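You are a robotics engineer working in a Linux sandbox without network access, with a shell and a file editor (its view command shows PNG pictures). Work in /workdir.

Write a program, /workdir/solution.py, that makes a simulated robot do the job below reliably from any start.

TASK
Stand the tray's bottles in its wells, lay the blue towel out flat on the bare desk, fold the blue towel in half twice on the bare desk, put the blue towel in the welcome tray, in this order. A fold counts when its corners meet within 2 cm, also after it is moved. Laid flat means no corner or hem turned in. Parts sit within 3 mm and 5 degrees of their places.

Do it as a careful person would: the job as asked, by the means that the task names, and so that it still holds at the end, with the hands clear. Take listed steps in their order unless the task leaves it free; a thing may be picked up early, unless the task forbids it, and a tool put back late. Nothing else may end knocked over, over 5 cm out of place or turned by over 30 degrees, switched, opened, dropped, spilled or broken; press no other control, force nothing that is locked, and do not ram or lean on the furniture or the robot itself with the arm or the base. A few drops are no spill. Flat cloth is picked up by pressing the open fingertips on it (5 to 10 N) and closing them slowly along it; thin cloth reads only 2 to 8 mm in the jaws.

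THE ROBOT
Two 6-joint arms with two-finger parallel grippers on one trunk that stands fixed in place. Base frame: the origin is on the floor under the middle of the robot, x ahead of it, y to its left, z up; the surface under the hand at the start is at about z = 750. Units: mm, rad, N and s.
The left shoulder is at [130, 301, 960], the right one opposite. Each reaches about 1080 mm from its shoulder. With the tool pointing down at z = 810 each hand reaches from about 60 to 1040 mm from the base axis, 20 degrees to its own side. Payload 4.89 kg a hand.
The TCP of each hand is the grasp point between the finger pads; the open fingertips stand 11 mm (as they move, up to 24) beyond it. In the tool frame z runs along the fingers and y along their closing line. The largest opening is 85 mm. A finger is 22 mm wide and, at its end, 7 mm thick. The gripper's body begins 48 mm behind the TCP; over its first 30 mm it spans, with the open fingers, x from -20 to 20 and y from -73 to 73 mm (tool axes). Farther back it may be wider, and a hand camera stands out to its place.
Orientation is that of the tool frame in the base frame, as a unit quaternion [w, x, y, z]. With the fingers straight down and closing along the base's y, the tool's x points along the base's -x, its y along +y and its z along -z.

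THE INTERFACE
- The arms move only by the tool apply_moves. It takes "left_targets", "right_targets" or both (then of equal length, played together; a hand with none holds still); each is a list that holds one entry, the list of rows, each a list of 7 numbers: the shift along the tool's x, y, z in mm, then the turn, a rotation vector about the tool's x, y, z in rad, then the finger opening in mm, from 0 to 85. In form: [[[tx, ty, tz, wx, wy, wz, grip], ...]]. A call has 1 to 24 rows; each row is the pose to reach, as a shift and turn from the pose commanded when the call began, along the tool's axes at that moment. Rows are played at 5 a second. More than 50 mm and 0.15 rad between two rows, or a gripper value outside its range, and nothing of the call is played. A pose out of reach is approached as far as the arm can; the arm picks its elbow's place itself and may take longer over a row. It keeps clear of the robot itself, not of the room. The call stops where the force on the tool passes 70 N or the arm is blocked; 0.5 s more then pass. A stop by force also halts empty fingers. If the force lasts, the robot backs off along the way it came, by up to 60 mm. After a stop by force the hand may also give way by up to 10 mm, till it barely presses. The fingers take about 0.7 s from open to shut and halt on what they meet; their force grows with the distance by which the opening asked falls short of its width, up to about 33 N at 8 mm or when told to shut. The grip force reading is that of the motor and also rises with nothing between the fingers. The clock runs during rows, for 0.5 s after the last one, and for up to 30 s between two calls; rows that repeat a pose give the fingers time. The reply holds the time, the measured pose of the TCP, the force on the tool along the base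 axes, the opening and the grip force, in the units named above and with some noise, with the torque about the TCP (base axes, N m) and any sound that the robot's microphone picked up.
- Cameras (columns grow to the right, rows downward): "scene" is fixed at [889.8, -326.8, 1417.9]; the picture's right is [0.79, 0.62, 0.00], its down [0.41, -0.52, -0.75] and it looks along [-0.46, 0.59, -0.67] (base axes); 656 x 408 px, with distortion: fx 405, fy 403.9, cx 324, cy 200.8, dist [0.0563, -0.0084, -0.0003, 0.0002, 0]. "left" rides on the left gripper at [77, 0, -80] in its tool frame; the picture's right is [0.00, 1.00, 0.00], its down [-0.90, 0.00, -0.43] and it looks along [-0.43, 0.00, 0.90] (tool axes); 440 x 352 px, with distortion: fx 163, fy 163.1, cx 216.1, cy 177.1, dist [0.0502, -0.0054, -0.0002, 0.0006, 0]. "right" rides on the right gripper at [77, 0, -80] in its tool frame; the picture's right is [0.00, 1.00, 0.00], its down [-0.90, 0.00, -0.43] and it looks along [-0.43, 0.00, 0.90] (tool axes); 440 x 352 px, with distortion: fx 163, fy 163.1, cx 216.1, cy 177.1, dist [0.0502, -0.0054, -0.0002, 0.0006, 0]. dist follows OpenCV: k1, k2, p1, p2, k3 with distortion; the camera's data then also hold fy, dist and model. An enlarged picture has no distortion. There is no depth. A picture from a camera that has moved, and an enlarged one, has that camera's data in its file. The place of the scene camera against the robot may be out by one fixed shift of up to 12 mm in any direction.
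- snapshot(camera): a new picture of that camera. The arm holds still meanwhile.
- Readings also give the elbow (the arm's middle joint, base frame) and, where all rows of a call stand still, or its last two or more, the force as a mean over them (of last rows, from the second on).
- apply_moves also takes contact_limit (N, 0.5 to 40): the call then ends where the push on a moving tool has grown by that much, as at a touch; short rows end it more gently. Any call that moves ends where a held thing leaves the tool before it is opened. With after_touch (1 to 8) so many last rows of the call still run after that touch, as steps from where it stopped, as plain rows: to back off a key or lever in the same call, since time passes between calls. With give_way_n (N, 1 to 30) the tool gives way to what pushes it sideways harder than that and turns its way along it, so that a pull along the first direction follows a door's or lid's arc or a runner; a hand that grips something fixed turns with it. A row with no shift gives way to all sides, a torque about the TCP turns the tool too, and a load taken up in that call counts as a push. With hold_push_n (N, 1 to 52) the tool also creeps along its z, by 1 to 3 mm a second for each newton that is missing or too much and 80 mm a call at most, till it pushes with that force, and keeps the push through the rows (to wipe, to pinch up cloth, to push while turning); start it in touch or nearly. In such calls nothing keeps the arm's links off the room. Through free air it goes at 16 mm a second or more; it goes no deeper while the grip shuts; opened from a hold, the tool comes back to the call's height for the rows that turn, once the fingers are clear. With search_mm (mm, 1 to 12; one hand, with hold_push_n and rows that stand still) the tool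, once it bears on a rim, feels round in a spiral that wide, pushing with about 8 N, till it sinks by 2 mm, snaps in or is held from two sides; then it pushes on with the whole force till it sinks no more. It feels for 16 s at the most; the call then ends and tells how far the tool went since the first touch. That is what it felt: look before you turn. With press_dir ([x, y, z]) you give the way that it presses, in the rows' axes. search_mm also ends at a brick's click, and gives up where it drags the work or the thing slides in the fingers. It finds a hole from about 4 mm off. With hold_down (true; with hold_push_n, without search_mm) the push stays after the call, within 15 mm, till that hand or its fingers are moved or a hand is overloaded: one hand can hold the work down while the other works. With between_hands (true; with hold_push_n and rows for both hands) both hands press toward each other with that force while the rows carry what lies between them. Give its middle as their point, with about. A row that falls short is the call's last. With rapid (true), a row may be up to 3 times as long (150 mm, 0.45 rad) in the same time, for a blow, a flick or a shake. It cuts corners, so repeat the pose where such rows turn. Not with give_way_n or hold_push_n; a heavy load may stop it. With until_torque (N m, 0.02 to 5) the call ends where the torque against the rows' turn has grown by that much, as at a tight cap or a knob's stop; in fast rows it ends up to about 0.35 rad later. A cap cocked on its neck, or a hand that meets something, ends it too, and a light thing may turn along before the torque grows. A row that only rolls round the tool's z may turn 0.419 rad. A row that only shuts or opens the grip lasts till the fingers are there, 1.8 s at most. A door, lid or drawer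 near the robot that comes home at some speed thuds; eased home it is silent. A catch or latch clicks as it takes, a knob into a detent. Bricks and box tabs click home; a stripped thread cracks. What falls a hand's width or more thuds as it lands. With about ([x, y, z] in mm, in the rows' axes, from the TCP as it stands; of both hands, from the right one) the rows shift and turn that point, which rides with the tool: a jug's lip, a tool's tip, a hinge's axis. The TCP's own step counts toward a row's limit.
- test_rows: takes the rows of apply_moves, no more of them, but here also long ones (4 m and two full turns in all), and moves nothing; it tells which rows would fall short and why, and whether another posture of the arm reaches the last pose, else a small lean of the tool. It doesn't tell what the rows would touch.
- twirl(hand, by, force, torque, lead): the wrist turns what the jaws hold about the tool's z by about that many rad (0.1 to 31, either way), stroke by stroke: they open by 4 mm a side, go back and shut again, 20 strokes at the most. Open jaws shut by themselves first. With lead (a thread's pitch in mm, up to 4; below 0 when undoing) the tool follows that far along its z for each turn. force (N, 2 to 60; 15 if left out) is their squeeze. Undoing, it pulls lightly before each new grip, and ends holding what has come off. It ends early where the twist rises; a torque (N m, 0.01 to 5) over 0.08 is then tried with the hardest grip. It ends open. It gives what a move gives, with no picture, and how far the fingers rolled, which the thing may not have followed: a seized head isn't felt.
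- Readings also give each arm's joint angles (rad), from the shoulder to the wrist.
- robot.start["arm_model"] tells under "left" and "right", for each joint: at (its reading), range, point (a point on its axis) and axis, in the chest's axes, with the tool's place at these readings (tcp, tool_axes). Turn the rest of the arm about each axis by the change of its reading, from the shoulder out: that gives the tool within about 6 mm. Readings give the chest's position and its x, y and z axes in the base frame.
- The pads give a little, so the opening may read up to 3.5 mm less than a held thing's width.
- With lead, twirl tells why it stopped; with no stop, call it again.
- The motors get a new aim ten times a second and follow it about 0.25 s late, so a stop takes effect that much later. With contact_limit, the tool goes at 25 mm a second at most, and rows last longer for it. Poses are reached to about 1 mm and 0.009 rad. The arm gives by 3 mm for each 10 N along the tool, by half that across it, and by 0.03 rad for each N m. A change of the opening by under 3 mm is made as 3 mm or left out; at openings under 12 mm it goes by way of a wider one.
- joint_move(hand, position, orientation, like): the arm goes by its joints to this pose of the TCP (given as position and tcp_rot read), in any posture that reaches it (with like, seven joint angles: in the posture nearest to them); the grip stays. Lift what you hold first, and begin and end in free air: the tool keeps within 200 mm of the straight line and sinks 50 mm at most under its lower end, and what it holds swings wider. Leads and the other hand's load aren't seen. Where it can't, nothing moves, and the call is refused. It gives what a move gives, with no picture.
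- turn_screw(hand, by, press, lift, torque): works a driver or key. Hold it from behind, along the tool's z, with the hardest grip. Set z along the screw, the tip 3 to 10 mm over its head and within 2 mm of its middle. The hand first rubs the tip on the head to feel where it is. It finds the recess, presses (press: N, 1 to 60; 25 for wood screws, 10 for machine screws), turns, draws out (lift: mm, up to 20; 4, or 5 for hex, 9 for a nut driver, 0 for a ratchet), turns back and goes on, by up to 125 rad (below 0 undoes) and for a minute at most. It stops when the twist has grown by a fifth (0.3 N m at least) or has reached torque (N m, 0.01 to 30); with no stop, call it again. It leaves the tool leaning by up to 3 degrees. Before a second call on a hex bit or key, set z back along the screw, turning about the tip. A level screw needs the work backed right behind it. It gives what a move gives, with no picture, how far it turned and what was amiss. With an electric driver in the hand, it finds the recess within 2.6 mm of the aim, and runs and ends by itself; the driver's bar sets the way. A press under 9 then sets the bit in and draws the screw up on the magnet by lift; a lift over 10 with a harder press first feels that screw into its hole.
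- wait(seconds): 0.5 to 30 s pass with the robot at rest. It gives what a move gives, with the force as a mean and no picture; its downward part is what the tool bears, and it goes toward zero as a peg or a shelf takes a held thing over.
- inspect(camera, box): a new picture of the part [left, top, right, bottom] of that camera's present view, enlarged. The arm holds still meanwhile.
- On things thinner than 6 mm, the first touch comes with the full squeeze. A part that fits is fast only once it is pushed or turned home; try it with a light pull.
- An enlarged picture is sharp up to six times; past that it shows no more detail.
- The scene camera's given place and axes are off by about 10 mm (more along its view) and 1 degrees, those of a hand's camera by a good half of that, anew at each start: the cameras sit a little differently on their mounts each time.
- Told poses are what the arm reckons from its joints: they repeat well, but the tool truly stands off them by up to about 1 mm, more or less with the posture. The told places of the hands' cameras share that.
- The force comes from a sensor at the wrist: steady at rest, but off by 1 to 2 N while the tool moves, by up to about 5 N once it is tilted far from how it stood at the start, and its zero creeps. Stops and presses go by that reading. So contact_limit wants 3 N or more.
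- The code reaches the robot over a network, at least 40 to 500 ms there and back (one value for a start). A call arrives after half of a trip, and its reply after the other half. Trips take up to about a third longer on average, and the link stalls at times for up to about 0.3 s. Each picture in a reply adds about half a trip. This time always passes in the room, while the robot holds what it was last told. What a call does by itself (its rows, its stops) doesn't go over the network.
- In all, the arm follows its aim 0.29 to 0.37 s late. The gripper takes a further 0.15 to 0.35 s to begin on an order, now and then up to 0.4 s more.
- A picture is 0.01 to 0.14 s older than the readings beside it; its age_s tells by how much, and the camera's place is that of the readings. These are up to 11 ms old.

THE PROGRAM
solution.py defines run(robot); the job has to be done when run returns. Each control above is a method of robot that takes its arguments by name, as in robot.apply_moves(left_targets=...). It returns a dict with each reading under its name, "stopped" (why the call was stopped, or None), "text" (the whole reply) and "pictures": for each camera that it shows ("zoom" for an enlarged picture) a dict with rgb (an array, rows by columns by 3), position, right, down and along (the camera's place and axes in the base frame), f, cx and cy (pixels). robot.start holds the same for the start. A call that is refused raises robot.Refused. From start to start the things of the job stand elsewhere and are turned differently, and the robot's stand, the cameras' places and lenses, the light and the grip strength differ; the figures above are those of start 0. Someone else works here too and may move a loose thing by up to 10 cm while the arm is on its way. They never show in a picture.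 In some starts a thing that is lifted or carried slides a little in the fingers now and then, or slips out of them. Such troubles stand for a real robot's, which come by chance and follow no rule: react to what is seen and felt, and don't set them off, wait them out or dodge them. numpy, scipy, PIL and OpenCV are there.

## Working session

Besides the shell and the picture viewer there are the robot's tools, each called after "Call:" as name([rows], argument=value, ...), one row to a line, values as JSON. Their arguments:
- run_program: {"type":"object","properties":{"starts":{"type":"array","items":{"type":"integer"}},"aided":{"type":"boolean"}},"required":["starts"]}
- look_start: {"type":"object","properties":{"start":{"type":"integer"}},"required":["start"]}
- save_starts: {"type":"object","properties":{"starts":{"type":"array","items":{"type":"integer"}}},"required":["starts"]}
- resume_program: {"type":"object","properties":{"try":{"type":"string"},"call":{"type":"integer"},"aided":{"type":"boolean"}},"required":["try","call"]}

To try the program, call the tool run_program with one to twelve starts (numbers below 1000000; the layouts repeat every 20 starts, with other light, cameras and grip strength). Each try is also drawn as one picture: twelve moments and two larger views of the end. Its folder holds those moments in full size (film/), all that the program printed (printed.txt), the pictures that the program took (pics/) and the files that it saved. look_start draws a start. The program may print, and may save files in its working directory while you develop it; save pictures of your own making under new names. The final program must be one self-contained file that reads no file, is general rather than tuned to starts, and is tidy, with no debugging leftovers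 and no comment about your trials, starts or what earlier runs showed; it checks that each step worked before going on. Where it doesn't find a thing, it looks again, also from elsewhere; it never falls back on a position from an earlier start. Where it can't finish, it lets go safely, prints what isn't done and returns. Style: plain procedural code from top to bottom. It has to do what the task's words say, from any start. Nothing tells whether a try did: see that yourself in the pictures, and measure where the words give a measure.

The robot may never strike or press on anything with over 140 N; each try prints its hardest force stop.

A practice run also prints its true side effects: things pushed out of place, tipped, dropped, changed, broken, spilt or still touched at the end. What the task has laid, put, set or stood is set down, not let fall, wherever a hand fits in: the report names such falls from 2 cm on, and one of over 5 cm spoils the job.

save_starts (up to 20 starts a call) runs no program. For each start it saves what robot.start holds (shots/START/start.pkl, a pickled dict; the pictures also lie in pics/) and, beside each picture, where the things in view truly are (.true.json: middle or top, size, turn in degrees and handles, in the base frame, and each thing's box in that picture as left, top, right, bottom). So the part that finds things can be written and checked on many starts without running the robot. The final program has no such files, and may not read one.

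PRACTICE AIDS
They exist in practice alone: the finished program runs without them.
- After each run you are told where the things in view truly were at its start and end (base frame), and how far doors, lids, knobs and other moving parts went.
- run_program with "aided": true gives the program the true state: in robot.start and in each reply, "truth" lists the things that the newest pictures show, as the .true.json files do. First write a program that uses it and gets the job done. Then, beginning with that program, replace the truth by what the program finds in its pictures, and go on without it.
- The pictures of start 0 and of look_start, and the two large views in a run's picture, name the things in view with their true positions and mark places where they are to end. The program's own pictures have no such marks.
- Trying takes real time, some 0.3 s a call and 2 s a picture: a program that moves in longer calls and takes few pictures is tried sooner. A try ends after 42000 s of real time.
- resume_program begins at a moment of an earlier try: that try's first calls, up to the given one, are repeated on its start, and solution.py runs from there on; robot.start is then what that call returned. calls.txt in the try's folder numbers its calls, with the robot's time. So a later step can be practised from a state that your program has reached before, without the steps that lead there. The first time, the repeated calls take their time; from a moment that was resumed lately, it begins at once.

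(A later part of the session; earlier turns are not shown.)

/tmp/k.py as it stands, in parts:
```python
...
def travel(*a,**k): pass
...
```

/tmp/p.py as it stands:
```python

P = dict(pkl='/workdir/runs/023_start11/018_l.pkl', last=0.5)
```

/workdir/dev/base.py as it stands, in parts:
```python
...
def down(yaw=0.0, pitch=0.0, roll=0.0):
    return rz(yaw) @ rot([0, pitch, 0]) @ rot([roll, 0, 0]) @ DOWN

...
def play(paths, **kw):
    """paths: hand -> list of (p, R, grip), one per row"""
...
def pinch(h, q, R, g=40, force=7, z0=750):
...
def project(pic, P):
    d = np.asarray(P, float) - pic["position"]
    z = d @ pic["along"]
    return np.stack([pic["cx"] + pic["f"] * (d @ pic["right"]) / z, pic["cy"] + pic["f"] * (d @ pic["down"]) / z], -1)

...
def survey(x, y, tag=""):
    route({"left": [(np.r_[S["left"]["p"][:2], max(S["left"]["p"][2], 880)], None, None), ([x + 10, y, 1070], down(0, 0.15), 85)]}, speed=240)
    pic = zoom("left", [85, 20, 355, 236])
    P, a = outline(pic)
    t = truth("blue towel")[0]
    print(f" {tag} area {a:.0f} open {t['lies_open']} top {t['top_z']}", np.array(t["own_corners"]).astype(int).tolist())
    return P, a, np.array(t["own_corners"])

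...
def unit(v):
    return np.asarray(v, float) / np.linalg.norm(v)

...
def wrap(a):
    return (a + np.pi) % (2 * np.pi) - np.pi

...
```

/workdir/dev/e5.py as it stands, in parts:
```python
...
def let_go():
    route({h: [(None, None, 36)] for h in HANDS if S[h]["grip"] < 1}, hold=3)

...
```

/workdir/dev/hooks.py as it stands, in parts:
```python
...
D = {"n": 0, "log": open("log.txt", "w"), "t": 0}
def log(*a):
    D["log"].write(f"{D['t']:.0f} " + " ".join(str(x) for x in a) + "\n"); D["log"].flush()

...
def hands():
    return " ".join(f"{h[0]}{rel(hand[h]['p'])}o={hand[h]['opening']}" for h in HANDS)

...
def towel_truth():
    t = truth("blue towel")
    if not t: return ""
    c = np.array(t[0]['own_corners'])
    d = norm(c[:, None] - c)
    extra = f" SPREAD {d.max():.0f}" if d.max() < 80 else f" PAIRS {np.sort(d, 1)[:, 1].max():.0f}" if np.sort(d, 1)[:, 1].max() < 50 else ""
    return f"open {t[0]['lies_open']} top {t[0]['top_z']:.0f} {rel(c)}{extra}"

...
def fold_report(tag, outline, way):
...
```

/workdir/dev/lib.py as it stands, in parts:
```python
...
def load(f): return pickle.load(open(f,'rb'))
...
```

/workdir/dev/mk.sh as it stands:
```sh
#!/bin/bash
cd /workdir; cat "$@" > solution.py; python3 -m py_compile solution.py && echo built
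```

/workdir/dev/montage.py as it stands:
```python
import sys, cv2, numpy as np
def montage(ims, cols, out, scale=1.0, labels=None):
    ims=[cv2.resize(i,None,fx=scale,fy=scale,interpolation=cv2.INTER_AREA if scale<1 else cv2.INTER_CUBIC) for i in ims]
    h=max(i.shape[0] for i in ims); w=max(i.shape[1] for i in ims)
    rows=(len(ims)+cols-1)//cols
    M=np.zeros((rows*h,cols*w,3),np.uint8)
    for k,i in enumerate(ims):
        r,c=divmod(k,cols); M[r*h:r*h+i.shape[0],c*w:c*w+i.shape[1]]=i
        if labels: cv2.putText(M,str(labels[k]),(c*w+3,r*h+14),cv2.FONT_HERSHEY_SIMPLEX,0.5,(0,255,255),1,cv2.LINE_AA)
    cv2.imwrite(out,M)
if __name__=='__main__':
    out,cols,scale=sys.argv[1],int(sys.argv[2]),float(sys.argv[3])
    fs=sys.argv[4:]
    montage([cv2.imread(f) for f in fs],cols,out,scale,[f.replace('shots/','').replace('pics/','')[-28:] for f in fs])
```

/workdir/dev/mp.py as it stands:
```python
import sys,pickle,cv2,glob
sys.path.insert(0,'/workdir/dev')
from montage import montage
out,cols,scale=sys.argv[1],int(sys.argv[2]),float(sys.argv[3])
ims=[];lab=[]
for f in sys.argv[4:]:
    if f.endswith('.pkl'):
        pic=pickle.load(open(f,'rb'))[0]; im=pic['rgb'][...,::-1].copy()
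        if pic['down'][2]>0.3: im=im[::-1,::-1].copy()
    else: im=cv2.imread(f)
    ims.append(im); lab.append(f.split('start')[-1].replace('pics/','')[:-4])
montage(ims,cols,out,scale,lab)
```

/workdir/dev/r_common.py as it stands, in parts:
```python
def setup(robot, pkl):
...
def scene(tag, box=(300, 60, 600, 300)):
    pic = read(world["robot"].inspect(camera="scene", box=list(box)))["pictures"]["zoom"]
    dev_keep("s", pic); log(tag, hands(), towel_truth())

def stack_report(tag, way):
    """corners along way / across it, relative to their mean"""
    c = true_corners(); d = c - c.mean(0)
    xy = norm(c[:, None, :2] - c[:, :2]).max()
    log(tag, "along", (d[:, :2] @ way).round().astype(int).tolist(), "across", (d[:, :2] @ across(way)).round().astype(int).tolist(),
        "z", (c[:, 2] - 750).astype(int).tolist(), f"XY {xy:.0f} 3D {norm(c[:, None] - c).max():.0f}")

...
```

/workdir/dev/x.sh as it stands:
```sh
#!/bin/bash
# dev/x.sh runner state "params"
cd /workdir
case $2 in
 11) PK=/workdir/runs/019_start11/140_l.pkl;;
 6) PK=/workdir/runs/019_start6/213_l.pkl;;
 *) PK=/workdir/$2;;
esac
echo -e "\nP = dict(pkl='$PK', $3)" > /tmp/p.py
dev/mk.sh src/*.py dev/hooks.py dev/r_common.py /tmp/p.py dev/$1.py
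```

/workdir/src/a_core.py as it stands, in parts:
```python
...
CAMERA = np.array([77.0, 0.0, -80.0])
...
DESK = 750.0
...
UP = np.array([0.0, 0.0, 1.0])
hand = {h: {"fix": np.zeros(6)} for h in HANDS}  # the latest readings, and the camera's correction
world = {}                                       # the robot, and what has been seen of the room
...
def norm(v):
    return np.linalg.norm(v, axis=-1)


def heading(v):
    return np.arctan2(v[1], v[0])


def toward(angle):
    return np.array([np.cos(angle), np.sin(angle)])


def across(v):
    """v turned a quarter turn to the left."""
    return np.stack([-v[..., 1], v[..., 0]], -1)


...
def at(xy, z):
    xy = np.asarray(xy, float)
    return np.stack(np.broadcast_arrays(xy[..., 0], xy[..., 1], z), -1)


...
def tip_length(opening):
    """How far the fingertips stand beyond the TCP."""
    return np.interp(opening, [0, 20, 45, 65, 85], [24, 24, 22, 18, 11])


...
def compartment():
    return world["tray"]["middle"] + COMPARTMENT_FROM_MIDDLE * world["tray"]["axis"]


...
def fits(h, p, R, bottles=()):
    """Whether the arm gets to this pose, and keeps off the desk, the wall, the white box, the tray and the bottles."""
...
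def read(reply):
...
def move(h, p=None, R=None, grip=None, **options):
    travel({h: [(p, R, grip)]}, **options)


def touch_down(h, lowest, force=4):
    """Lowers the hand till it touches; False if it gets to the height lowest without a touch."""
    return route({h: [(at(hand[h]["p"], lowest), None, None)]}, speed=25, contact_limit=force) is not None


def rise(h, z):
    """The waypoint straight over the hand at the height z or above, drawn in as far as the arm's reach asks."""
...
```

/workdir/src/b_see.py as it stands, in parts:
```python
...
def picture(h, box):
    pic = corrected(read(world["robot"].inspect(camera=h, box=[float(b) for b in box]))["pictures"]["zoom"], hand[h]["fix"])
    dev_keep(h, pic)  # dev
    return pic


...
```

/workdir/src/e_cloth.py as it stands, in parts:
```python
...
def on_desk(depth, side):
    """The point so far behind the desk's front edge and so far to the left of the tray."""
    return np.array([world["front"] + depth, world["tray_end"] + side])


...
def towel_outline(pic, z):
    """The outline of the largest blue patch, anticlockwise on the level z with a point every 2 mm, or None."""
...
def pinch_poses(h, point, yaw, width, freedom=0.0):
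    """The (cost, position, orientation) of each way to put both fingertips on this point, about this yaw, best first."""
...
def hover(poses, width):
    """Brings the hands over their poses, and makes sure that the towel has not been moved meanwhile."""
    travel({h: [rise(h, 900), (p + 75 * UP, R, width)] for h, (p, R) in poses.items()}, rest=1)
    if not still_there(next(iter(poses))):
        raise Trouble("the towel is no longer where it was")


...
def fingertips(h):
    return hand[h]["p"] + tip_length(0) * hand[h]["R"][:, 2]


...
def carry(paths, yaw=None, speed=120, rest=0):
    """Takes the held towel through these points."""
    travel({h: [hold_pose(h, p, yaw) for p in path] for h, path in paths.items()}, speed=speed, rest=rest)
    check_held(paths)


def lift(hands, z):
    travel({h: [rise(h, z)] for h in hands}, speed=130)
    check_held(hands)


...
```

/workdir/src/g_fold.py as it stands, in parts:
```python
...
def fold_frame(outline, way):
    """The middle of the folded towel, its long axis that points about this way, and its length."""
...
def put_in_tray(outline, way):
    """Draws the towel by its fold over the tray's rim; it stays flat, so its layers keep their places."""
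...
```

View /workdir/view/a.png

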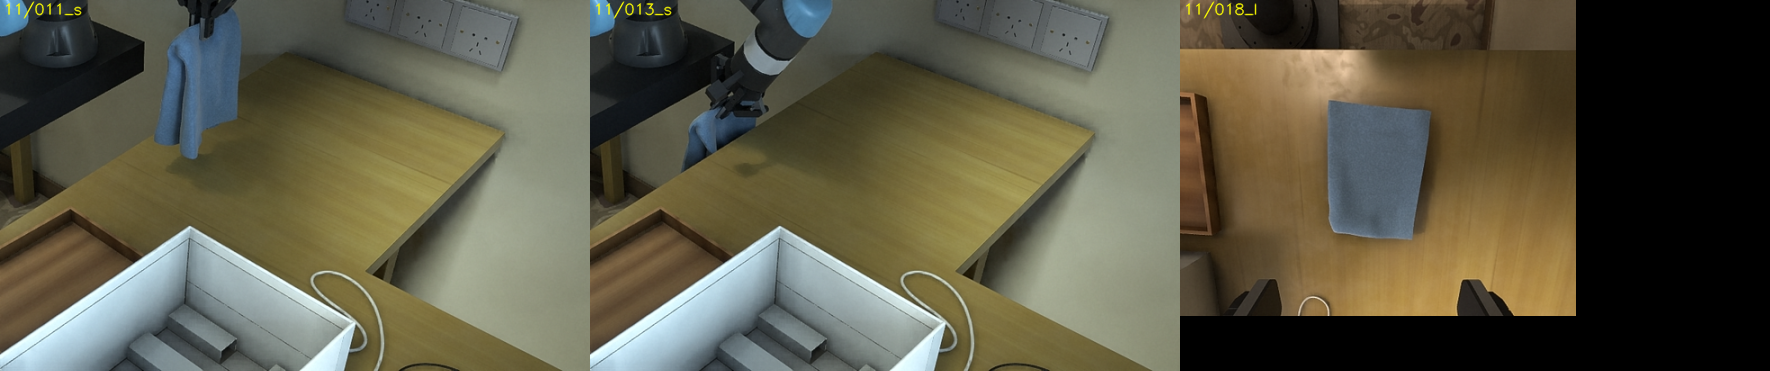

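```bash
cd /workdir && cp -r src dev/src_035 && cat >> dev/r_common.py <<'EOF'

def auto_setup(robot, pkls):
    p = np.array(robot.start["left_position"]); q = np.array(robot.start["right_position"])
    def d(f):
        hd = pickle.load(open(f, "rb"))[2]
        return norm(hd["left"]["p"] - p) + norm(hd["right"]["p"] - q)
    f = min(pkls, key=d)
    setup(robot, f)
    log("state", f, round(d(f), 1))
    return f

def low_view(target, head, h="left", dist=230, lean=0.75, half=80):
    """camera looks at target along heading `head`, from low down"""
    for lean in np.arange(lean, 0, -0.1):
        R = down(wrap(head + 0.0), lean, head)
        view = unit([-0.43, 0, 0.9])
        p = target - R @ (CAMERA + dist * view)
        if fits(h, p, R) and p[2] > 815:
            travel({h: [rise(h, 900), (at(p, max(p[2], 900)), R, 85), (p, None, None)]}, rest=1)
            picture(h, [216 - half, 177 - 0.6 * half, 216 + half, 177 + 0.6 * half])
            travel({h: [rise(h, 920)]})
            return
    log("no low view", head)
EOF
cat > dev/r_f3.py <<'EOF'

STRIPS = ["/workdir/runs/035_start11/143_l.pkl", "/workdir/runs/035_start6/176_l.pkl", "/workdir/runs/035_start18/304_l.pkl", "/workdir/runs/019_start11/140_l.pkl"]

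def run(robot):
    auto_setup(robot, STRIPS)
    outline = world["outline"] = towel_outline(picture("left", [85, 20, 355, 236]), DESK + 7)
    middle, along, _ = fold_frame(outline, toward(np.pi / 2))
    middle = middle + P.get("dl", 0) * along + P.get("dx", 0) * -across(along)
    g = P.get("g", 64)
    pinch({"left": pinch_poses("left", middle, heading(along) - np.pi / 2 + P.get("twist", 0), g)[0][1:]}, g, 6.5)
    lift(["left"], DESK + 245)
    Y = 250
    carry({"left": [at(on_desk(100, Y), DESK + 225)]}, np.pi / 2, rest=4)
    scene("hang", (330, 50, 450, 170)); stack_report("hang", toward(0))
    lean = P.get("lean", 0.6)
    def go(path, lean):
        R = down(np.pi / 2, lean, np.pi)
        travel({"left": [(at(on_desk(X, Y), z) - 24 * R[:, 2], R, None) for X, z in path]}, speed=100)
    z = DESK + P.get("z", 25)
    go([(-45, DESK + 225), (-45, z + 10)], lean)
    go([(60, z), (230, z), (250, DESK + 18)], lean)
    let_go(["left"], 60, toward(0))
    outline = survey(on_desk(170, Y), DESK + 12)
    fold_report("FOLD2", outline, toward(0))
    log(P)
    low_view(at(on_desk(190, Y - 75), DESK + 10), 1.4)
    low_view(at(on_desk(190, Y + 75), DESK + 10), -1.0, lean=0.55)
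EOF
dev/x.sh r_f3 11 "dl=-1"
```

```text
built
```

Call:
resume_program(try="035_start11", call=143, aided=true)

```text
start 11: the program ran to its end; ended at 371 s after 22 calls; force stops 0; side effects: none; picture: runs/036_start11/film.png
truly, at the start (base frame, mm): welcome tray middle [497.0, -68.0, 764.0], turned -94.0 degrees; mouthwash bottle middle [484.0, 38.0, 798.0], turned -94.0 degrees; mouthwash bottle middle [524.0, -37.0, 798.0], turned -94.0 degrees; mouthwash bottle middle [479.0, -106.0, 798.0], turned -94.0 degrees; blue towel middle [510.0, 312.0, 770.0], its own corners [[518.0, 358.0, 753.0], [584.0, 251.0, 754.0], [512.0, 190.0, 762.0], [403.0, 392.0, 753.0]], 31% lying open; bare desk top [565.0, 144.0, 750.0], turned -90.0 degrees; welcome tray top [499.0, -35.0, 756.0], turned -94.0 degrees; white box middle [762.0, -100.0, 825.0], turned -93.0 degrees; thick USB cable middle [870.0, 116.0, 759.0]
truly, at the end (base frame, mm): welcome tray middle [497.0, -68.0, 764.0], turned -94.0 degrees; mouthwash bottle middle [425.0, -196.0, 798.0], turned -101.0 degrees; mouthwash bottle middle [489.0, -200.0, 798.0], turned -86.0 degrees; mouthwash bottle middle [551.0, -204.0, 798.0], turned -99.0 degrees; blue towel middle [515.0, 352.0, 763.0], its own corners [[414.0, 413.0, 766.0], [422.0, 419.0, 758.0], [431.0, 430.0, 753.0], [417.0, 421.0, 769.0]], 26% lying open; bare desk top [565.0, 144.0, 750.0], turned -90.0 degrees; welcome tray top [499.0, -36.0, 756.0], turned -94.0 degrees
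```

Call:
resume_program(try="035_start6", call=176, aided=true)

```text
start 6: the program ran to its end; ended at 439 s after 22 calls; force stops 0; side effects: none; picture: runs/037_start6/film.png
truly, at the start (base frame, mm): welcome tray middle [629.0, 148.0, 764.0], turned -84.0 degrees; mouthwash bottle middle [598.0, 250.0, 798.0], turned -84.0 degrees; mouthwash bottle middle [650.0, 183.0, 798.0], turned -84.0 degrees; mouthwash bottle middle [618.0, 107.0, 798.0], turned -84.0 degrees; blue towel middle [717.0, 511.0, 771.0], its own corners [[723.0, 557.0, 753.0], [794.0, 447.0, 753.0], [730.0, 392.0, 758.0], [614.0, 594.0, 754.0]], 29% lying open; bare desk top [715.0, 344.0, 750.0], turned -90.0 degrees; welcome tray top [625.0, 180.0, 756.0], turned -84.0 degrees
truly, at the end (base frame, mm): welcome tray middle [628.0, 148.0, 764.0], turned -84.0 degrees; mouthwash bottle middle [578.0, 10.0, 798.0], turned -76.0 degrees; mouthwash bottle middle [641.0, 16.0, 798.0], turned -77.0 degrees; mouthwash bottle middle [705.0, 24.0, 798.0], turned -91.0 degrees; blue towel middle [658.0, 576.0, 762.0], its own corners [[543.0, 632.0, 753.0], [578.0, 647.0, 760.0], [579.0, 649.0, 753.0], [564.0, 651.0, 765.0]], 28% lying open; bare desk top [715.0, 344.0, 750.0], turned -90.0 degrees
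```

```bash
cd /workdir; cat > dev/lastn.sh <<'EOF'
#!/bin/bash
# dev/lastn.sh nruns npics
cd /workdir; F=""
for R in $(ls -d runs/* | tail -${1:-1}); do echo "## $R"; grep -v " still \| survey " $R/log.txt | cut -c1-${3:-260}; F="$F $(ls $R/*_s.pkl 2>/dev/null) $(ls $R/*_[lr].pkl | tail -${2:-3})"; done
python3 dev/mp.py view/a.png ${4:-4} ${5:-0.7} $F
EOF
chmod +x dev/lastn.sh; dev/lastn.sh 2 3
```

```text
## runs/036_start11
323 state /workdir/runs/035_start11/143_l.pkl 0.6
335 pinch l[144,222,785]o=8.4 r[58,-699,1064]o=85.2
342 hang l[101,250,999]o=8.4 r[58,-699,1064]o=85.2 open 0.08 top 1004 [[96,309,798],[113,312,801],[138,327,815],[84,318,806]] SPREAD 55
342 hang along [-12, 5, 30, -24] across [-8, -4, 10, 2] z [48, 51, 65, 56] XY 55 3D 55
358 FOLD2 call 16 len 204 widths [156, 151, 145] sides [195, 144, 203, 151] area 0.256 along [10, 1, -7, -4] across [9, -2, -8, 0] XY 24 3D 27 z [3, 8, 16, 19]
358 {'pkl': '/workdir/runs/019_start11/140_l.pkl', 'dl': -1}
## runs/037_start6
392 state /workdir/runs/035_start6/176_l.pkl 0.4
405 pinch l[144,218,783]o=12.6 r[-91,-923,1056]o=85.1
411 hang l[101,250,998]o=11.8 r[-91,-923,1057]o=85.1 open 0.09 top 991 [[99,304,770],[119,313,804],[142,315,810],[89,311,790]] SPREAD 60
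411 hang along [-13, 7, 30, -23] across [-7, 2, 4, 0] z [20, 54, 60, 40] XY 53 3D 60
427 FOLD2 call 16 len 216 widths [152, 148, 144] sides [197, 144, 199, 151] area 0.261 along [-23, 13, 12, -2] across [-13, 4, 2, 6] XY 40 3D 40 z [3, 3, 10, 15]
427 {'pkl': '/workdir/runs/019_start11/140_l.pkl', 'dl': -1}
```

View /workdir/view/a.png

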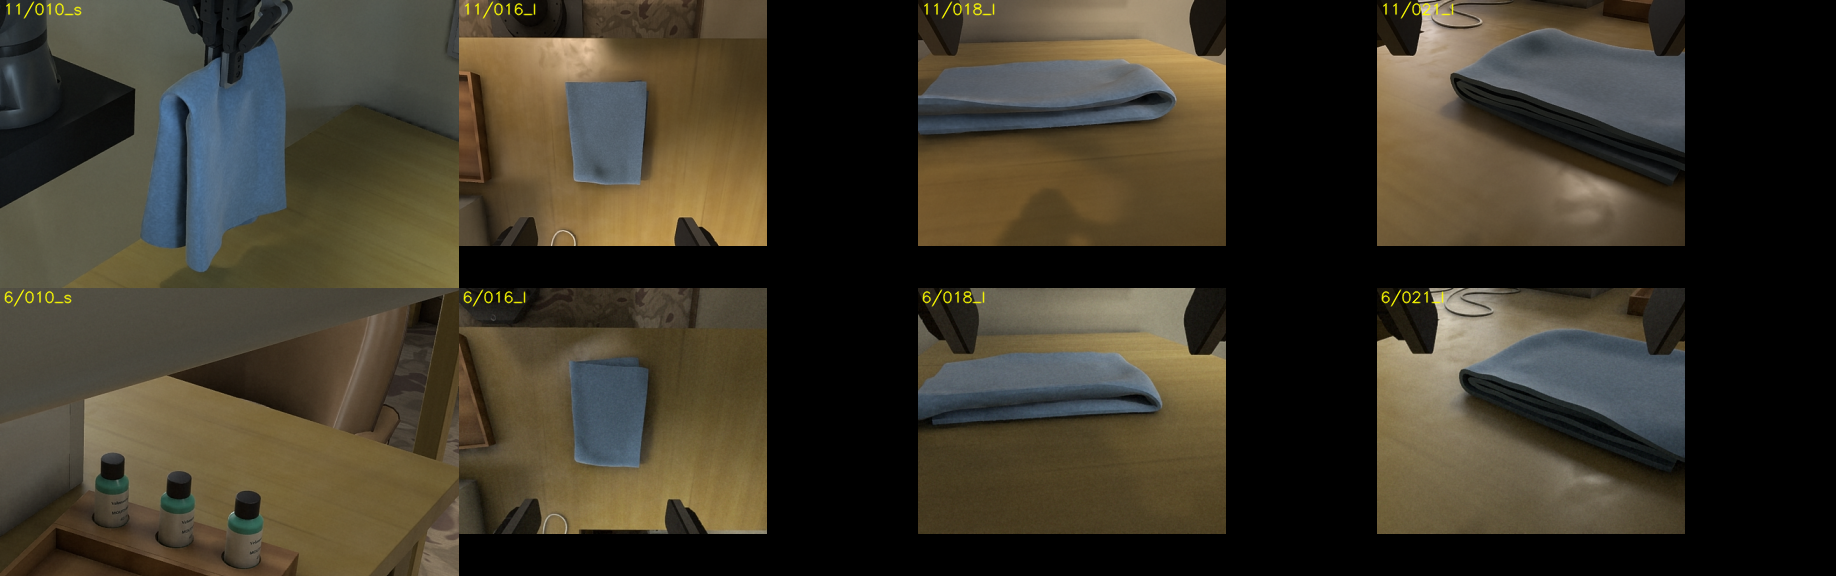

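```bash
cd /workdir && grep -h -A3 "f2hold\|quarter" runs/00*/printed.txt | cut -c1-220 | head -30; cat > dev/r_e2e.py <<'EOF'

STRIPS = ["/workdir/runs/035_start11/143_l.pkl", "/workdir/runs/035_start6/176_l.pkl", "/workdir/runs/035_start18/304_l.pkl", "/workdir/runs/019_start11/140_l.pkl"]

def scene_at(tag, target, half=45):
    pic = D.setdefault("scenepic", None) or read(world["robot"].snapshot(camera="scene"))["pictures"]["scene"]
    D["scenepic"] = pic
    u, v = project(pic, target)
    u, v = np.clip(u, half * 1.25, 655 - half * 1.25), np.clip(v, half, 407 - half)
    scene(tag, [float(u - half * 1.25), float(v - half), float(u + half * 1.25), float(v + half)])

def run(robot):
    auto_setup(robot, STRIPS)
    h = "left"
    outline = world["outline"] = towel_outline(picture("left", [85, 20, 355, 236]), DESK + 7)
    middle, u, length = fold_frame(outline, toward(np.pi / 2))
    middle = middle + P.get("dx", 0) * -across(u)
    E, F = middle - length / 2 * u, middle + length / 2 * u
    g, d, lean0 = P.get("g", 48), P.get("d", 42), P.get("lean0", 0.15)
    yaw = heading(u) - np.pi / 2
    R = down(yaw, lean0, heading(u))
    inner_tip = tip_length(g) * R[:, 2] + g / 2 * R[:, 1]
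    p = at(E + d * u, DESK + 10) - inner_tip
    hover({h: (p, R)}, g)
    move(h, p + 15 * UP)
    touch_down(h, p[2] - 10)
    p = hand[h]["p"]
    log("touch", hands())
    k = P.get("follow", 1)
    rows = [(p + k * (g - max(o, 9)) / 2 * R[:, 1], R, o) for o in (g, g, *np.linspace(g - 4, 0, 11), 0, 0)]
    play({h: rows}, hold_push_n=P.get("push", 7), press_dir=(-R[2]).tolist())
    move(h, hand[h]["p"] + 6 * UP)
    picture("left", [150, 150, 290, 262]); log("pinch", hands(), towel_truth())
    a, b = fingertips(h)[:2], F - (d + P.get("short", 12)) * u
    def pose(f, z, lean):
        for l in np.arange(lean, -0.3, -0.05):
            R = down(yaw, l, heading(-u))
            p = at(a + f * (b - a), DESK + z) - 24 * R[:, 2]
            if fits(h, p, R): break
        return p, R, None
    top, lean = P.get("top", 140), P.get("lean", 0.7)
    travel({h: [pose(0.08, 50, 0), pose(0.25, 0.75 * top, 0), pose(0.5, top, 0.1)]}, speed=100)
    scene_at("top", at(middle, 830))
    travel({h: [pose(0.8, 0.6 * top, lean), pose(1, P.get("zend", 27), lean)]}, speed=100, rest=1)
    scene_at("hold", at(F - 60 * u, 780))
    picture("left", [116, 120, 316, 280])
    move(h, grip=P.get("open", 40), rest=3)
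    move(h, hand[h]["p"] + at(P.get("fwd", 45) * u, 12), speed=60)
    travel({h: [(hand[h]["p"] + at(-30 * u, 60), down(yaw), None)]})
    outline = survey(middle + 100 * u, DESK + 12)
    fold_report("FOLD2", outline, -u)
    log(P, towel_truth())
EOF
dev/x.sh r_e2e 11 "dx=15"
```

```text
built
```

Call:
resume_program(try="035_start11", call=143, aided=true)

```text
start 11: the program ran to its end; ended at 351 s after 19 calls; force stops 0; side effects: none; picture: runs/038_start11/film.png
truly, at the start (base frame, mm): welcome tray middle [497.0, -68.0, 764.0], turned -94.0 degrees; mouthwash bottle middle [484.0, 38.0, 798.0], turned -94.0 degrees; mouthwash bottle middle [524.0, -37.0, 798.0], turned -94.0 degrees; mouthwash bottle middle [479.0, -106.0, 798.0], turned -94.0 degrees; blue towel middle [510.0, 312.0, 770.0], its own corners [[518.0, 358.0, 753.0], [584.0, 251.0, 754.0], [512.0, 190.0, 762.0], [403.0, 392.0, 753.0]], 31% lying open; bare desk top [565.0, 144.0, 750.0], turned -90.0 degrees; welcome tray top [499.0, -35.0, 756.0], turned -94.0 degrees; white box middle [762.0, -100.0, 825.0], turned -93.0 degrees; thick USB cable middle [870.0, 116.0, 759.0]
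truly, at the end (base frame, mm): welcome tray middle [497.0, -68.0, 764.0], turned -94.0 degrees; mouthwash bottle middle [425.0, -196.0, 798.0], turned -101.0 degrees; mouthwash bottle middle [489.0, -200.0, 798.0], turned -86.0 degrees; mouthwash bottle middle [551.0, -204.0, 798.0], turned -99.0 degrees; blue towel middle [482.0, 417.0, 763.0], its own corners [[543.0, 521.0, 754.0], [545.0, 495.0, 781.0], [549.0, 509.0, 773.0], [551.0, 519.0, 759.0]], 25% lying open; bare desk top [565.0, 144.0, 750.0], turned -90.0 degrees; welcome tray top [499.0, -36.0, 756.0], turned -94.0 degrees
```

```bash
cd /workdir; dev/lastn.sh 1 3 260 3 0.9
```

```text
## runs/038_start11
323 state /workdir/runs/035_start11/143_l.pkl 0.5
329 touch l[160,39,776]o=48.4 r[58,-699,1064]o=85.2
334 pinch l[159,59,783]o=7.2 r[58,-699,1064]o=85.2 open 0.47 top 785 [[203,420,755],[194,41,765],[204,46,781],[211,418,759]] PAIRS 20
338 top l[160,218,913]o=6.8 r[58,-698,1064]o=85.2 open 0.31 top 918 [[203,420,755],[195,196,897],[207,204,908],[211,418,759]] PAIRS 18
342 hold l[158,384,795]o=6.8 r[58,-699,1064]o=85.2 open 0.25 top 830 [[203,421,755],[190,350,792],[204,362,797],[210,419,759]] PAIRS 19
350 FOLD2 call 19 len 202 widths [144, 145, 148] sides [193, 138, 201, 142] area 0.240 along [-10, -8, 2, 16] across [-4, 4, 2, -3] XY 26 3D 38 z [4, 9, 23, 31]
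350 {'pkl': '/workdir/runs/019_start11/140_l.pkl', 'dx': 15} open 0.25 top 802 [[203,421,754],[205,395,781],[209,409,773],[211,419,759]] SPREAD 38
```

View /workdir/view/a.png

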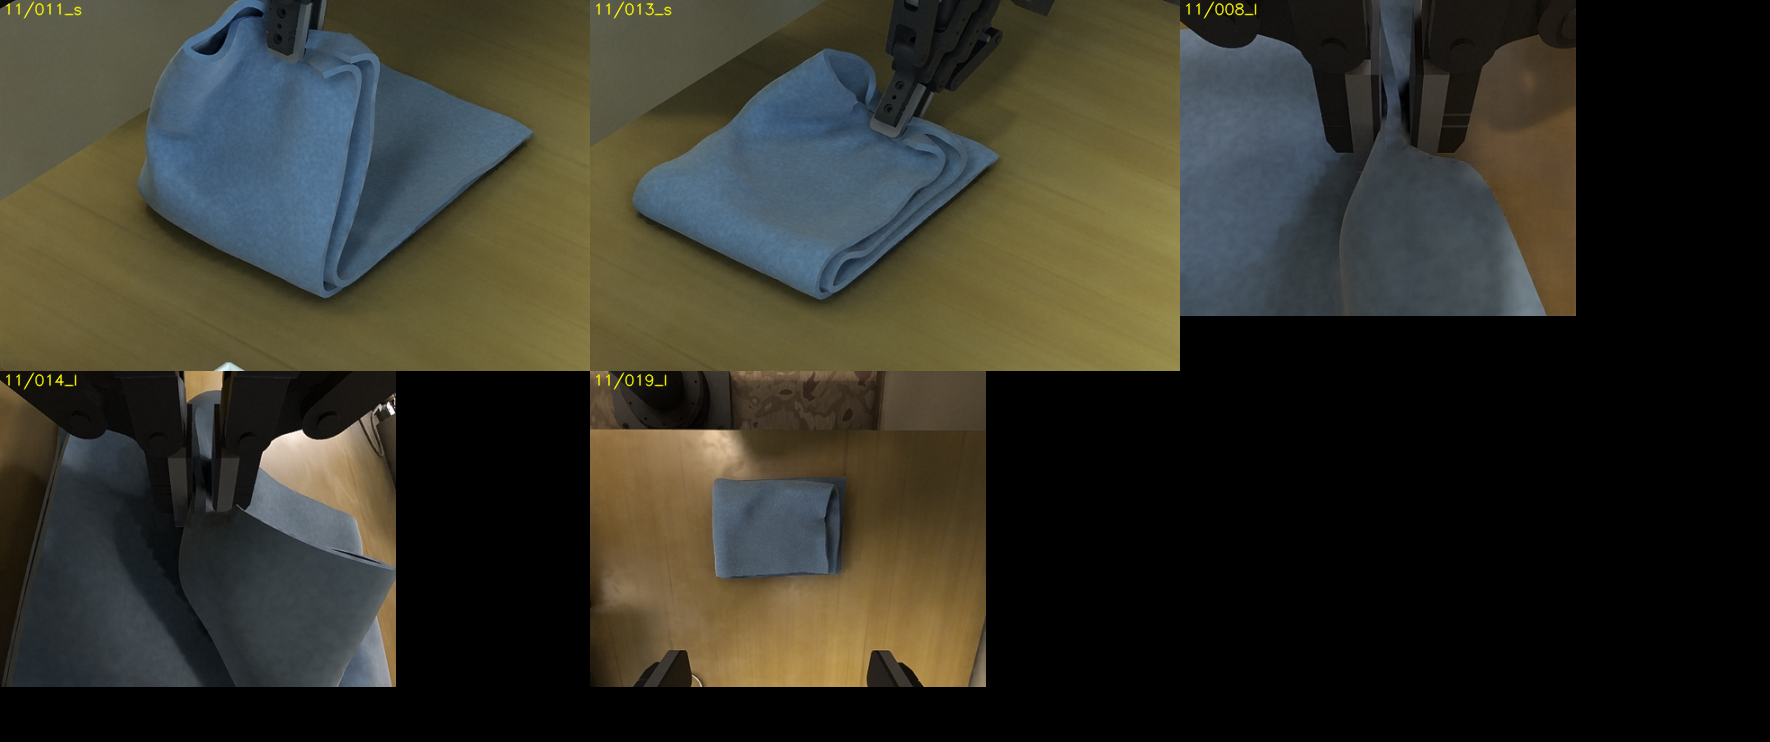

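```bash
cd /workdir && cat >> dev/r_e2e.py <<'EOF'
    scene_at("end", at(F - 60 * u, 770), 35)
    low_view(at(F - 10 * u, DESK + 10), -1.5, lean=0.35, dist=200)
EOF
sed -i 's/^    scene_at("top".*//; s/^    picture("left", \[116, 120, 316, 280\])//' dev/r_e2e.py; dev/x.sh r_e2e 11 "dx=25,short=-8"
```

```text
built
```

Call:
resume_program(try="035_start11", call=143, aided=true)

```text
start 11: the program ran to its end; ended at 356 s after 21 calls; force stops 0; side effects: none; picture: runs/039_start11/film.png
truly, at the start (base frame, mm): welcome tray middle [497.0, -68.0, 764.0], turned -94.0 degrees; mouthwash bottle middle [484.0, 38.0, 798.0], turned -94.0 degrees; mouthwash bottle middle [524.0, -37.0, 798.0], turned -94.0 degrees; mouthwash bottle middle [479.0, -106.0, 798.0], turned -94.0 degrees; blue towel middle [510.0, 312.0, 770.0], its own corners [[518.0, 358.0, 753.0], [584.0, 251.0, 754.0], [512.0, 190.0, 762.0], [403.0, 392.0, 753.0]], 31% lying open; bare desk top [565.0, 144.0, 750.0], turned -90.0 degrees; welcome tray top [499.0, -35.0, 756.0], turned -94.0 degrees; white box middle [762.0, -100.0, 825.0], turned -93.0 degrees; thick USB cable middle [870.0, 116.0, 759.0]
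truly, at the end (base frame, mm): welcome tray middle [497.0, -68.0, 764.0], turned -94.0 degrees; mouthwash bottle middle [425.0, -196.0, 798.0], turned -101.0 degrees; mouthwash bottle middle [489.0, -200.0, 798.0], turned -86.0 degrees; mouthwash bottle middle [551.0, -204.0, 798.0], turned -99.0 degrees; blue towel middle [481.0, 428.0, 763.0], its own corners [[543.0, 523.0, 754.0], [543.0, 517.0, 779.0], [545.0, 530.0, 769.0], [551.0, 521.0, 759.0]], 26% lying open; bare desk top [565.0, 144.0, 750.0], turned -90.0 degrees; welcome tray top [499.0, -36.0, 756.0], turned -94.0 degrees
```

Call:
resume_program(try="035_start6", call=176, aided=true)

```text
start 6: the program crashed; ended at 414 s after 14 calls; force stops 0; side effects: none; picture: runs/040_start6/film.png
truly, at the start (base frame, mm): welcome tray middle [629.0, 148.0, 764.0], turned -84.0 degrees; mouthwash bottle middle [598.0, 250.0, 798.0], turned -84.0 degrees; mouthwash bottle middle [650.0, 183.0, 798.0], turned -84.0 degrees; mouthwash bottle middle [618.0, 107.0, 798.0], turned -84.0 degrees; blue towel middle [717.0, 511.0, 771.0], its own corners [[723.0, 557.0, 753.0], [794.0, 447.0, 753.0], [730.0, 392.0, 758.0], [614.0, 594.0, 754.0]], 29% lying open; bare desk top [715.0, 344.0, 750.0], turned -90.0 degrees; welcome tray top [625.0, 180.0, 756.0], turned -84.0 degrees
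truly, at the end (base frame, mm): welcome tray middle [628.0, 148.0, 764.0], turned -84.0 degrees; mouthwash bottle middle [641.0, 16.0, 798.0], turned -77.0 degrees; mouthwash bottle middle [705.0, 24.0, 798.0], turned -91.0 degrees; blue towel middle [633.0, 650.0, 762.0], its own corners [[694.0, 744.0, 753.0], [699.0, 730.0, 775.0], [699.0, 753.0, 769.0], [702.0, 742.0, 758.0]], 26% lying open; bare desk top [715.0, 344.0, 750.0], turned -90.0 degrees; welcome tray top [625.0, 181.0, 756.0], turned -84.0 degrees
Traceback (most recent call last):
  File "solution.py", line 1364, in run
    move(h, hand[h]["p"] + at(P.get("fwd", 45) * u, 12), speed=60)
    ~~~~^^^^^^^^^^^^^^^^^^^^^^^^^^^^^^^^^^^^^^^^^^^^^^^^^^^^^^^^^^
  File "solution.py", line 202, in move
    travel({h: [(p, R, grip)]}, **options)
    ~~~~~~^^^^^^^^^^^^^^^^^^^^^^^^^^^^^^^^
  File "solution.py", line 198, in travel
    raise Trouble(stopped)
<run_path>.Trouble: stopped in row 4 (left hand): the arm was blocked (forearm on something outside); the commanded pose is now the measured one
```

```bash
cd /workdir; dev/lastn.sh 2 2 260 4 0.7
```

```text
## runs/039_start11
323 state /workdir/runs/035_start11/143_l.pkl 0.5
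329 touch l[170,39,776]o=48.4 r[58,-699,1064]o=85.2
334 pinch l[169,59,784]o=8.0 r[58,-699,1064]o=85.2 open 0.47 top 783 [[203,420,755],[199,49,758],[196,46,783],[211,417,759]] PAIRS 25
341 hold l[167,404,795]o=7.2 r[58,-699,1064]o=85.2 open 0.25 top 820 [[203,423,755],[198,377,785],[199,399,801],[211,421,759]] SPREAD 55
350 FOLD2 call 17 len 205 widths [149, 142, 146] sides [190, 135, 201, 145] area 0.245 along [0, 2, -7, 6] across [-2, 5, 0, -3] XY 13 3D 26 z [4, 9, 19, 29]
350 {'pkl': '/workdir/runs/019_start11/140_l.pkl', 'dx': 25, 'short': -8} open 0.26 top 793 [[203,423,754],[203,417,779],[205,430,769],[211,421,759]] SPREAD 26
350 end l[209,324,1070]o=85.2 r[58,-699,1064]o=85.2 open 0.26 top 793 [[203,423,754],[203,417,779],[205,430,769],[211,421,759]] SPREAD 26
## runs/040_start6
392 state /workdir/runs/035_start6/176_l.pkl 0.5
398 touch l[167,38,775]o=48.1 r[-91,-923,1056]o=85.1
402 pinch l[167,57,782]o=7.0 r[-91,-923,1056]o=85.1 open 0.49 top 781 [[203,418,753],[198,49,766],[201,42,779],[211,416,759]] PAIRS 15
409 hold l[168,400,796]o=5.5 r[-91,-923,1056]o=85.1 open 0.25 top 806 [[203,422,753],[198,381,788],[207,385,795],[211,420,759]] SPREAD 56
414 STOP stopped in row 4 (left hand): the arm was blocked (forearm on something outside); the commanded pose is now the measured one l[168,439,806]o=39.6 r[-91,-923,1056]o=85.1
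```

View /workdir/view/a.png

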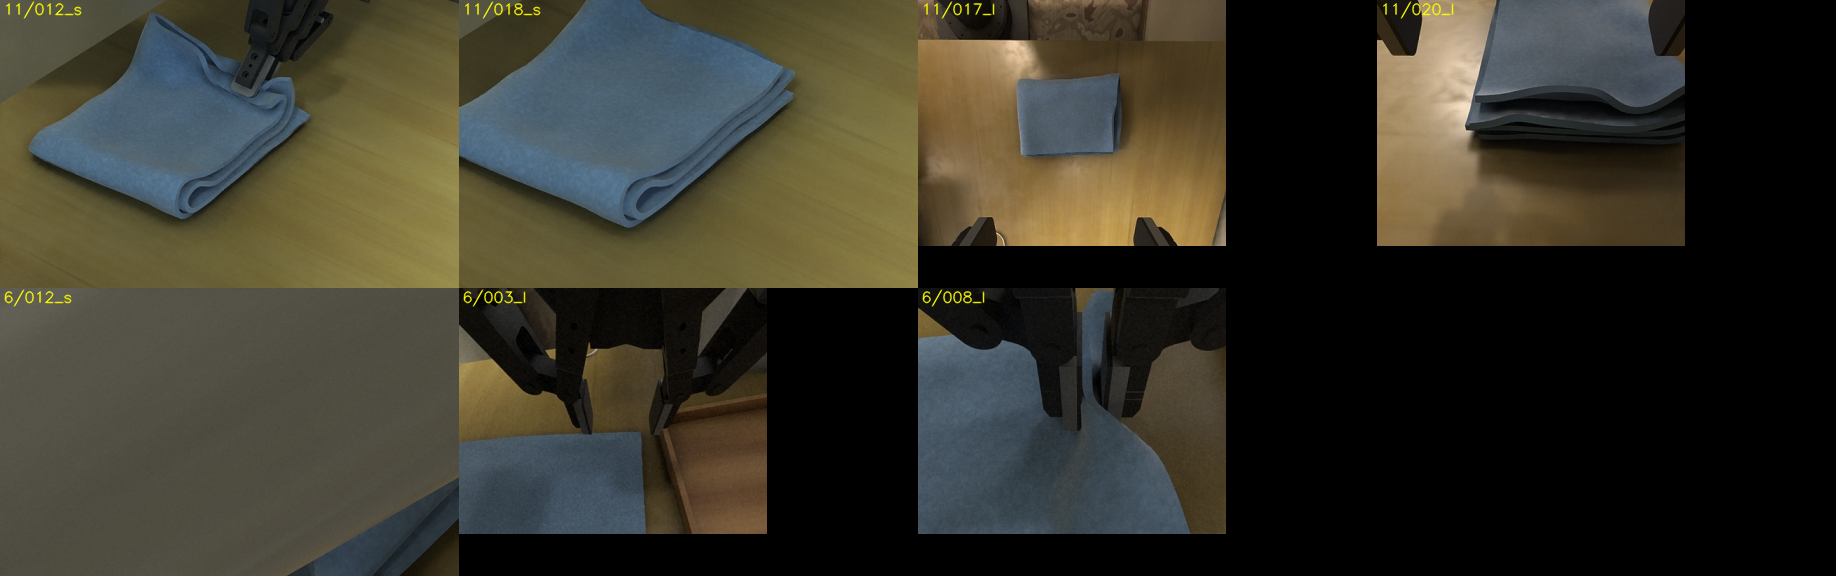

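```bash
cd /workdir && python3 - <<'EOF'
s=open('dev/r_e2e.py').read()
s=s.replace('''move(h, hand[h]["p"] + at(P.get("fwd", 45) * u, 12), speed=60)''','''travel({h: [pose(1 + P.get("fwd", 45) / norm(b - a), P.get("zend", 27) + P.get("up", 12), lean - 0.25)]}, speed=60)''')
s+='''    put_in_tray(outline, -u)
    scene_at("tray", at(compartment(), 770), 45)
'''
open('dev/r_e2e.py','w').write(s)
EOF
dev/x.sh r_e2e 11 "dx=15,short=-8,lean=0.3,up=0"
```

```text
built
```

Call:
resume_program(try="035_start11", call=143, aided=true)

```text
start 11: the program ran to its end; ended at 383 s after 36 calls; force stops 0; side effects: none; picture: runs/041_start11/film.png
truly, at the start (base frame, mm): welcome tray middle [497.0, -68.0, 764.0], turned -94.0 degrees; mouthwash bottle middle [484.0, 38.0, 798.0], turned -94.0 degrees; mouthwash bottle middle [524.0, -37.0, 798.0], turned -94.0 degrees; mouthwash bottle middle [479.0, -106.0, 798.0], turned -94.0 degrees; blue towel middle [510.0, 312.0, 770.0], its own corners [[518.0, 358.0, 753.0], [584.0, 251.0, 754.0], [512.0, 190.0, 762.0], [403.0, 392.0, 753.0]], 31% lying open; bare desk top [565.0, 144.0, 750.0], turned -90.0 degrees; welcome tray top [499.0, -35.0, 756.0], turned -94.0 degrees; white box middle [762.0, -100.0, 825.0], turned -93.0 degrees; thick USB cable middle [870.0, 116.0, 759.0]
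truly, at the end (base frame, mm): welcome tray middle [497.0, -68.0, 764.0], turned -94.0 degrees; mouthwash bottle middle [425.0, -196.0, 798.0], turned -101.0 degrees; mouthwash bottle middle [489.0, -200.0, 798.0], turned -86.0 degrees; mouthwash bottle middle [551.0, -204.0, 798.0], turned -99.0 degrees; blue towel middle [502.0, -42.0, 768.0], its own corners [[577.0, 43.0, 759.0], [575.0, 39.0, 785.0], [579.0, 55.0, 775.0], [584.0, 43.0, 765.0]], 26% lying open; bare desk top [565.0, 144.0, 750.0], turned -90.0 degrees; welcome tray top [499.0, -36.0, 756.0], turned -94.0 degrees; white box middle [762.0, -100.0, 825.0], turned -93.0 degrees
```

Call:
resume_program(try="035_start6", call=176, aided=true)

```text
start 6: the program ran to its end; ended at 456 s after 36 calls; force stops 0; side effects: none; picture: runs/042_start6/film.png
truly, at the start (base frame, mm): welcome tray middle [629.0, 148.0, 764.0], turned -84.0 degrees; mouthwash bottle middle [598.0, 250.0, 798.0], turned -84.0 degrees; mouthwash bottle middle [650.0, 183.0, 798.0], turned -84.0 degrees; mouthwash bottle middle [618.0, 107.0, 798.0], turned -84.0 degrees; blue towel middle [717.0, 511.0, 771.0], its own corners [[723.0, 557.0, 753.0], [794.0, 447.0, 753.0], [730.0, 392.0, 758.0], [614.0, 594.0, 754.0]], 29% lying open; bare desk top [715.0, 344.0, 750.0], turned -90.0 degrees; welcome tray top [625.0, 180.0, 756.0], turned -84.0 degrees
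truly, at the end (base frame, mm): welcome tray middle [628.0, 148.0, 764.0], turned -84.0 degrees; mouthwash bottle middle [578.0, 10.0, 798.0], turned -76.0 degrees; mouthwash bottle middle [641.0, 16.0, 798.0], turned -77.0 degrees; mouthwash bottle middle [705.0, 24.0, 798.0], turned -91.0 degrees; blue towel middle [628.0, 184.0, 768.0], its own corners [[684.0, 292.0, 759.0], [683.0, 262.0, 781.0], [686.0, 291.0, 771.0], [692.0, 287.0, 765.0]], 26% lying open; bare desk top [715.0, 344.0, 750.0], turned -90.0 degrees; welcome tray top [625.0, 181.0, 756.0], turned -84.0 degrees; white box middle [913.0, 100.0, 825.0], turned -93.0 degrees
```

```bash
cd /workdir; dev/lastn.sh 2 4 260 7 0.45
```

```text
## runs/041_start11
323 state /workdir/runs/035_start11/143_l.pkl 0.5
329 touch l[159,39,776]o=48.4 r[58,-699,1064]o=85.2
334 pinch l[160,58,783]o=7.2 r[58,-699,1064]o=85.2 open 0.48 top 786 [[203,420,755],[188,35,753],[199,35,779],[211,418,759]] PAIRS 28
341 hold l[157,396,800]o=6.8 r[58,-699,1064]o=85.2 open 0.24 top 824 [[203,423,755],[188,364,778],[201,371,795],[211,421,759]] SPREAD 66
349 FOLD2 call 17 len 205 widths [145, 145, 149] sides [195, 142, 201, 145] area 0.246 along [2, 4, -9, 4] across [-5, 3, 3, -2] XY 14 3D 25 z [4, 9, 19, 29]
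349 {'pkl': '/workdir/runs/019_start11/140_l.pkl', 'dx': 15, 'short': -8, 'lean': 0.3, 'up': 0} open 0.25 top 789 [[203,423,754],[206,421,779],[210,434,769],[211,421,759]] SPREAD 25
349 end l[199,324,1070]o=84.8 r[58,-699,1064]o=85.2 open 0.25 top 789 [[203,423,754],[206,421,779],[210,434,769],[211,421,759]] SPREAD 25
368 fold gripped l[141,243,788]o=8.4 r[58,-699,1064]o=85.2 open 0.25 top 792 [[203,423,754],[205,421,779],[210,434,768],[211,421,759]] SPREAD 25
368 leans [0.87, 0.87, 0.87, 0.87, 0.87, 0.87, 0.87, 0.81, 0.57, 0.33]
382 TRAY call 35 len 203 widths [144, 120, 138] sides [178, 146, 185, 130] area 0.210 along [2, 2, -10, 6] across [-2, 5, 0, -3] XY 16 3D 26 z [9, 15, 25, 35]
382 in tray [[-101.0, -64.0], [77.0, -72.0], [92.0, 73.0], [-93.0, 66.0]]
382 tray l[199,-138,1070]o=84.8 r[58,-698,1064]o=85.2 open 0.26 top 791 [[237,-57,759],[235,-61,785],[239,-45,775],[244,-57,765]] SPREAD 26
## runs/042_start6
392 state /workdir/runs/035_start6/176_l.pkl 0.5
398 touch l[158,39,775]o=48.1 r[-91,-923,1056]o=85.1
408 pinch l[157,57,782]o=6.7 r[-91,-923,1056]o=85.1 open 0.48 top 785 [[203,419,753],[191,41,762],[197,37,784],[211,416,759]] PAIRS 23
415 hold l[159,391,799]o=5.2 r[-91,-923,1056]o=85.1 open 0.25 top 813 [[203,419,753],[197,376,787],[199,403,803],[211,417,759]] SPREAD 55
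422 FOLD2 call 17 len 208 widths [146, 145, 147] sides [182, 140, 206, 141] area 0.246 along [-3, -1, -14, 19] across [-2, 6, 1, -5] XY 34 3D 35 z [3, 8, 15, 26]
422 {'pkl': '/workdir/runs/019_start11/140_l.pkl', 'dx': 15, 'short': -8, 'lean': 0.3, 'up': 0} open 0.26 top 790 [[203,419,753],[200,397,776],[206,430,765],[211,417,758]] SPREAD 35
422 end l[199,321,1070]o=85.1 r[-92,-924,1056]o=85.1 open 0.26 top 790 [[203,419,753],[200,397,776],[206,430,765],[211,417,758]] SPREAD 35
441 fold gripped l[142,228,787]o=11.1 r[-91,-923,1056]o=85.1 open 0.25 top 791 [[203,419,753],[199,397,776],[206,430,765],[211,417,758]] SPREAD 35
441 leans [0.87, 0.87, 0.87, 0.87, 0.87, 0.87, 0.87, 0.73, 0.49, 0.25]
455 TRAY call 35 len 205 widths [150, 147, 146] sides [188, 137, 204, 137] area 0.250 along [-9, -4, -8, 21] across [-2, 6, 0, -5] XY 30 3D 37 z [9, 15, 21, 31]
455 in tray [[105.0, 66.0], [-84.0, 71.0], [-102.0, -65.0], [101.0, -72.0]]
455 tray l[174,-141,1069]o=85.1 r[-91,-923,1056]o=85.1 open 0.26 top 794 [[193,-30,759],[192,-60,781],[195,-31,771],[201,-35,765]] SPREAD 37
```

View /workdir/view/a.png

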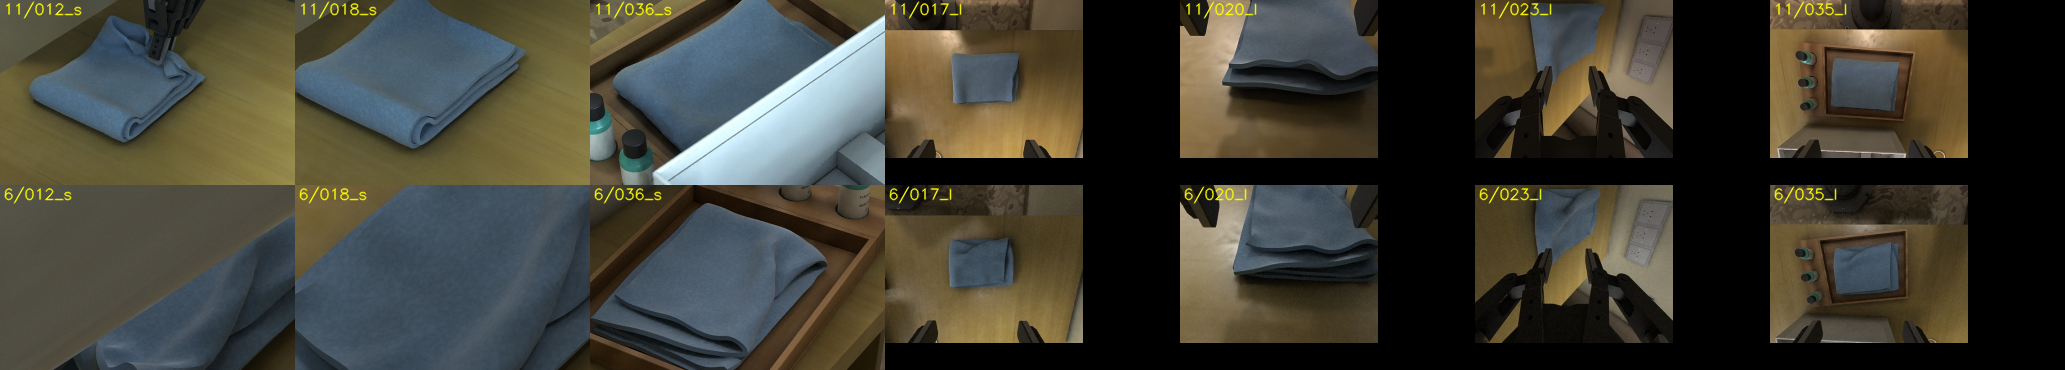

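```bash
cd /workdir && python3 - <<'EOF'
s=open('dev/r_e2e.py').read()
i=s.index('    scene_at("end"')
s=s[:i]+'''    if P.get("tray"):
        put_in_tray(outline, -u)
        scene_at("tray", at(compartment(), 770), 45)
'''
s=s.replace('''picture("left", [150, 150, 290, 262]); log("pinch", hands(), towel_truth())''','''scene_at("pinch", at(E + 40 * u, 770), 25)''')
s=s.replace('''    scene_at("hold", at(F - 60 * u, 780))''','''    log("hold", hands())''')
open('dev/r_e2e.py','w').write(s)
EOF
dev/x.sh r_e2e 11 "dx=15,short=-8,lean=0.3,up=0,g=64,d=74,lean0=0,fwd=80"
```

```text
built
```

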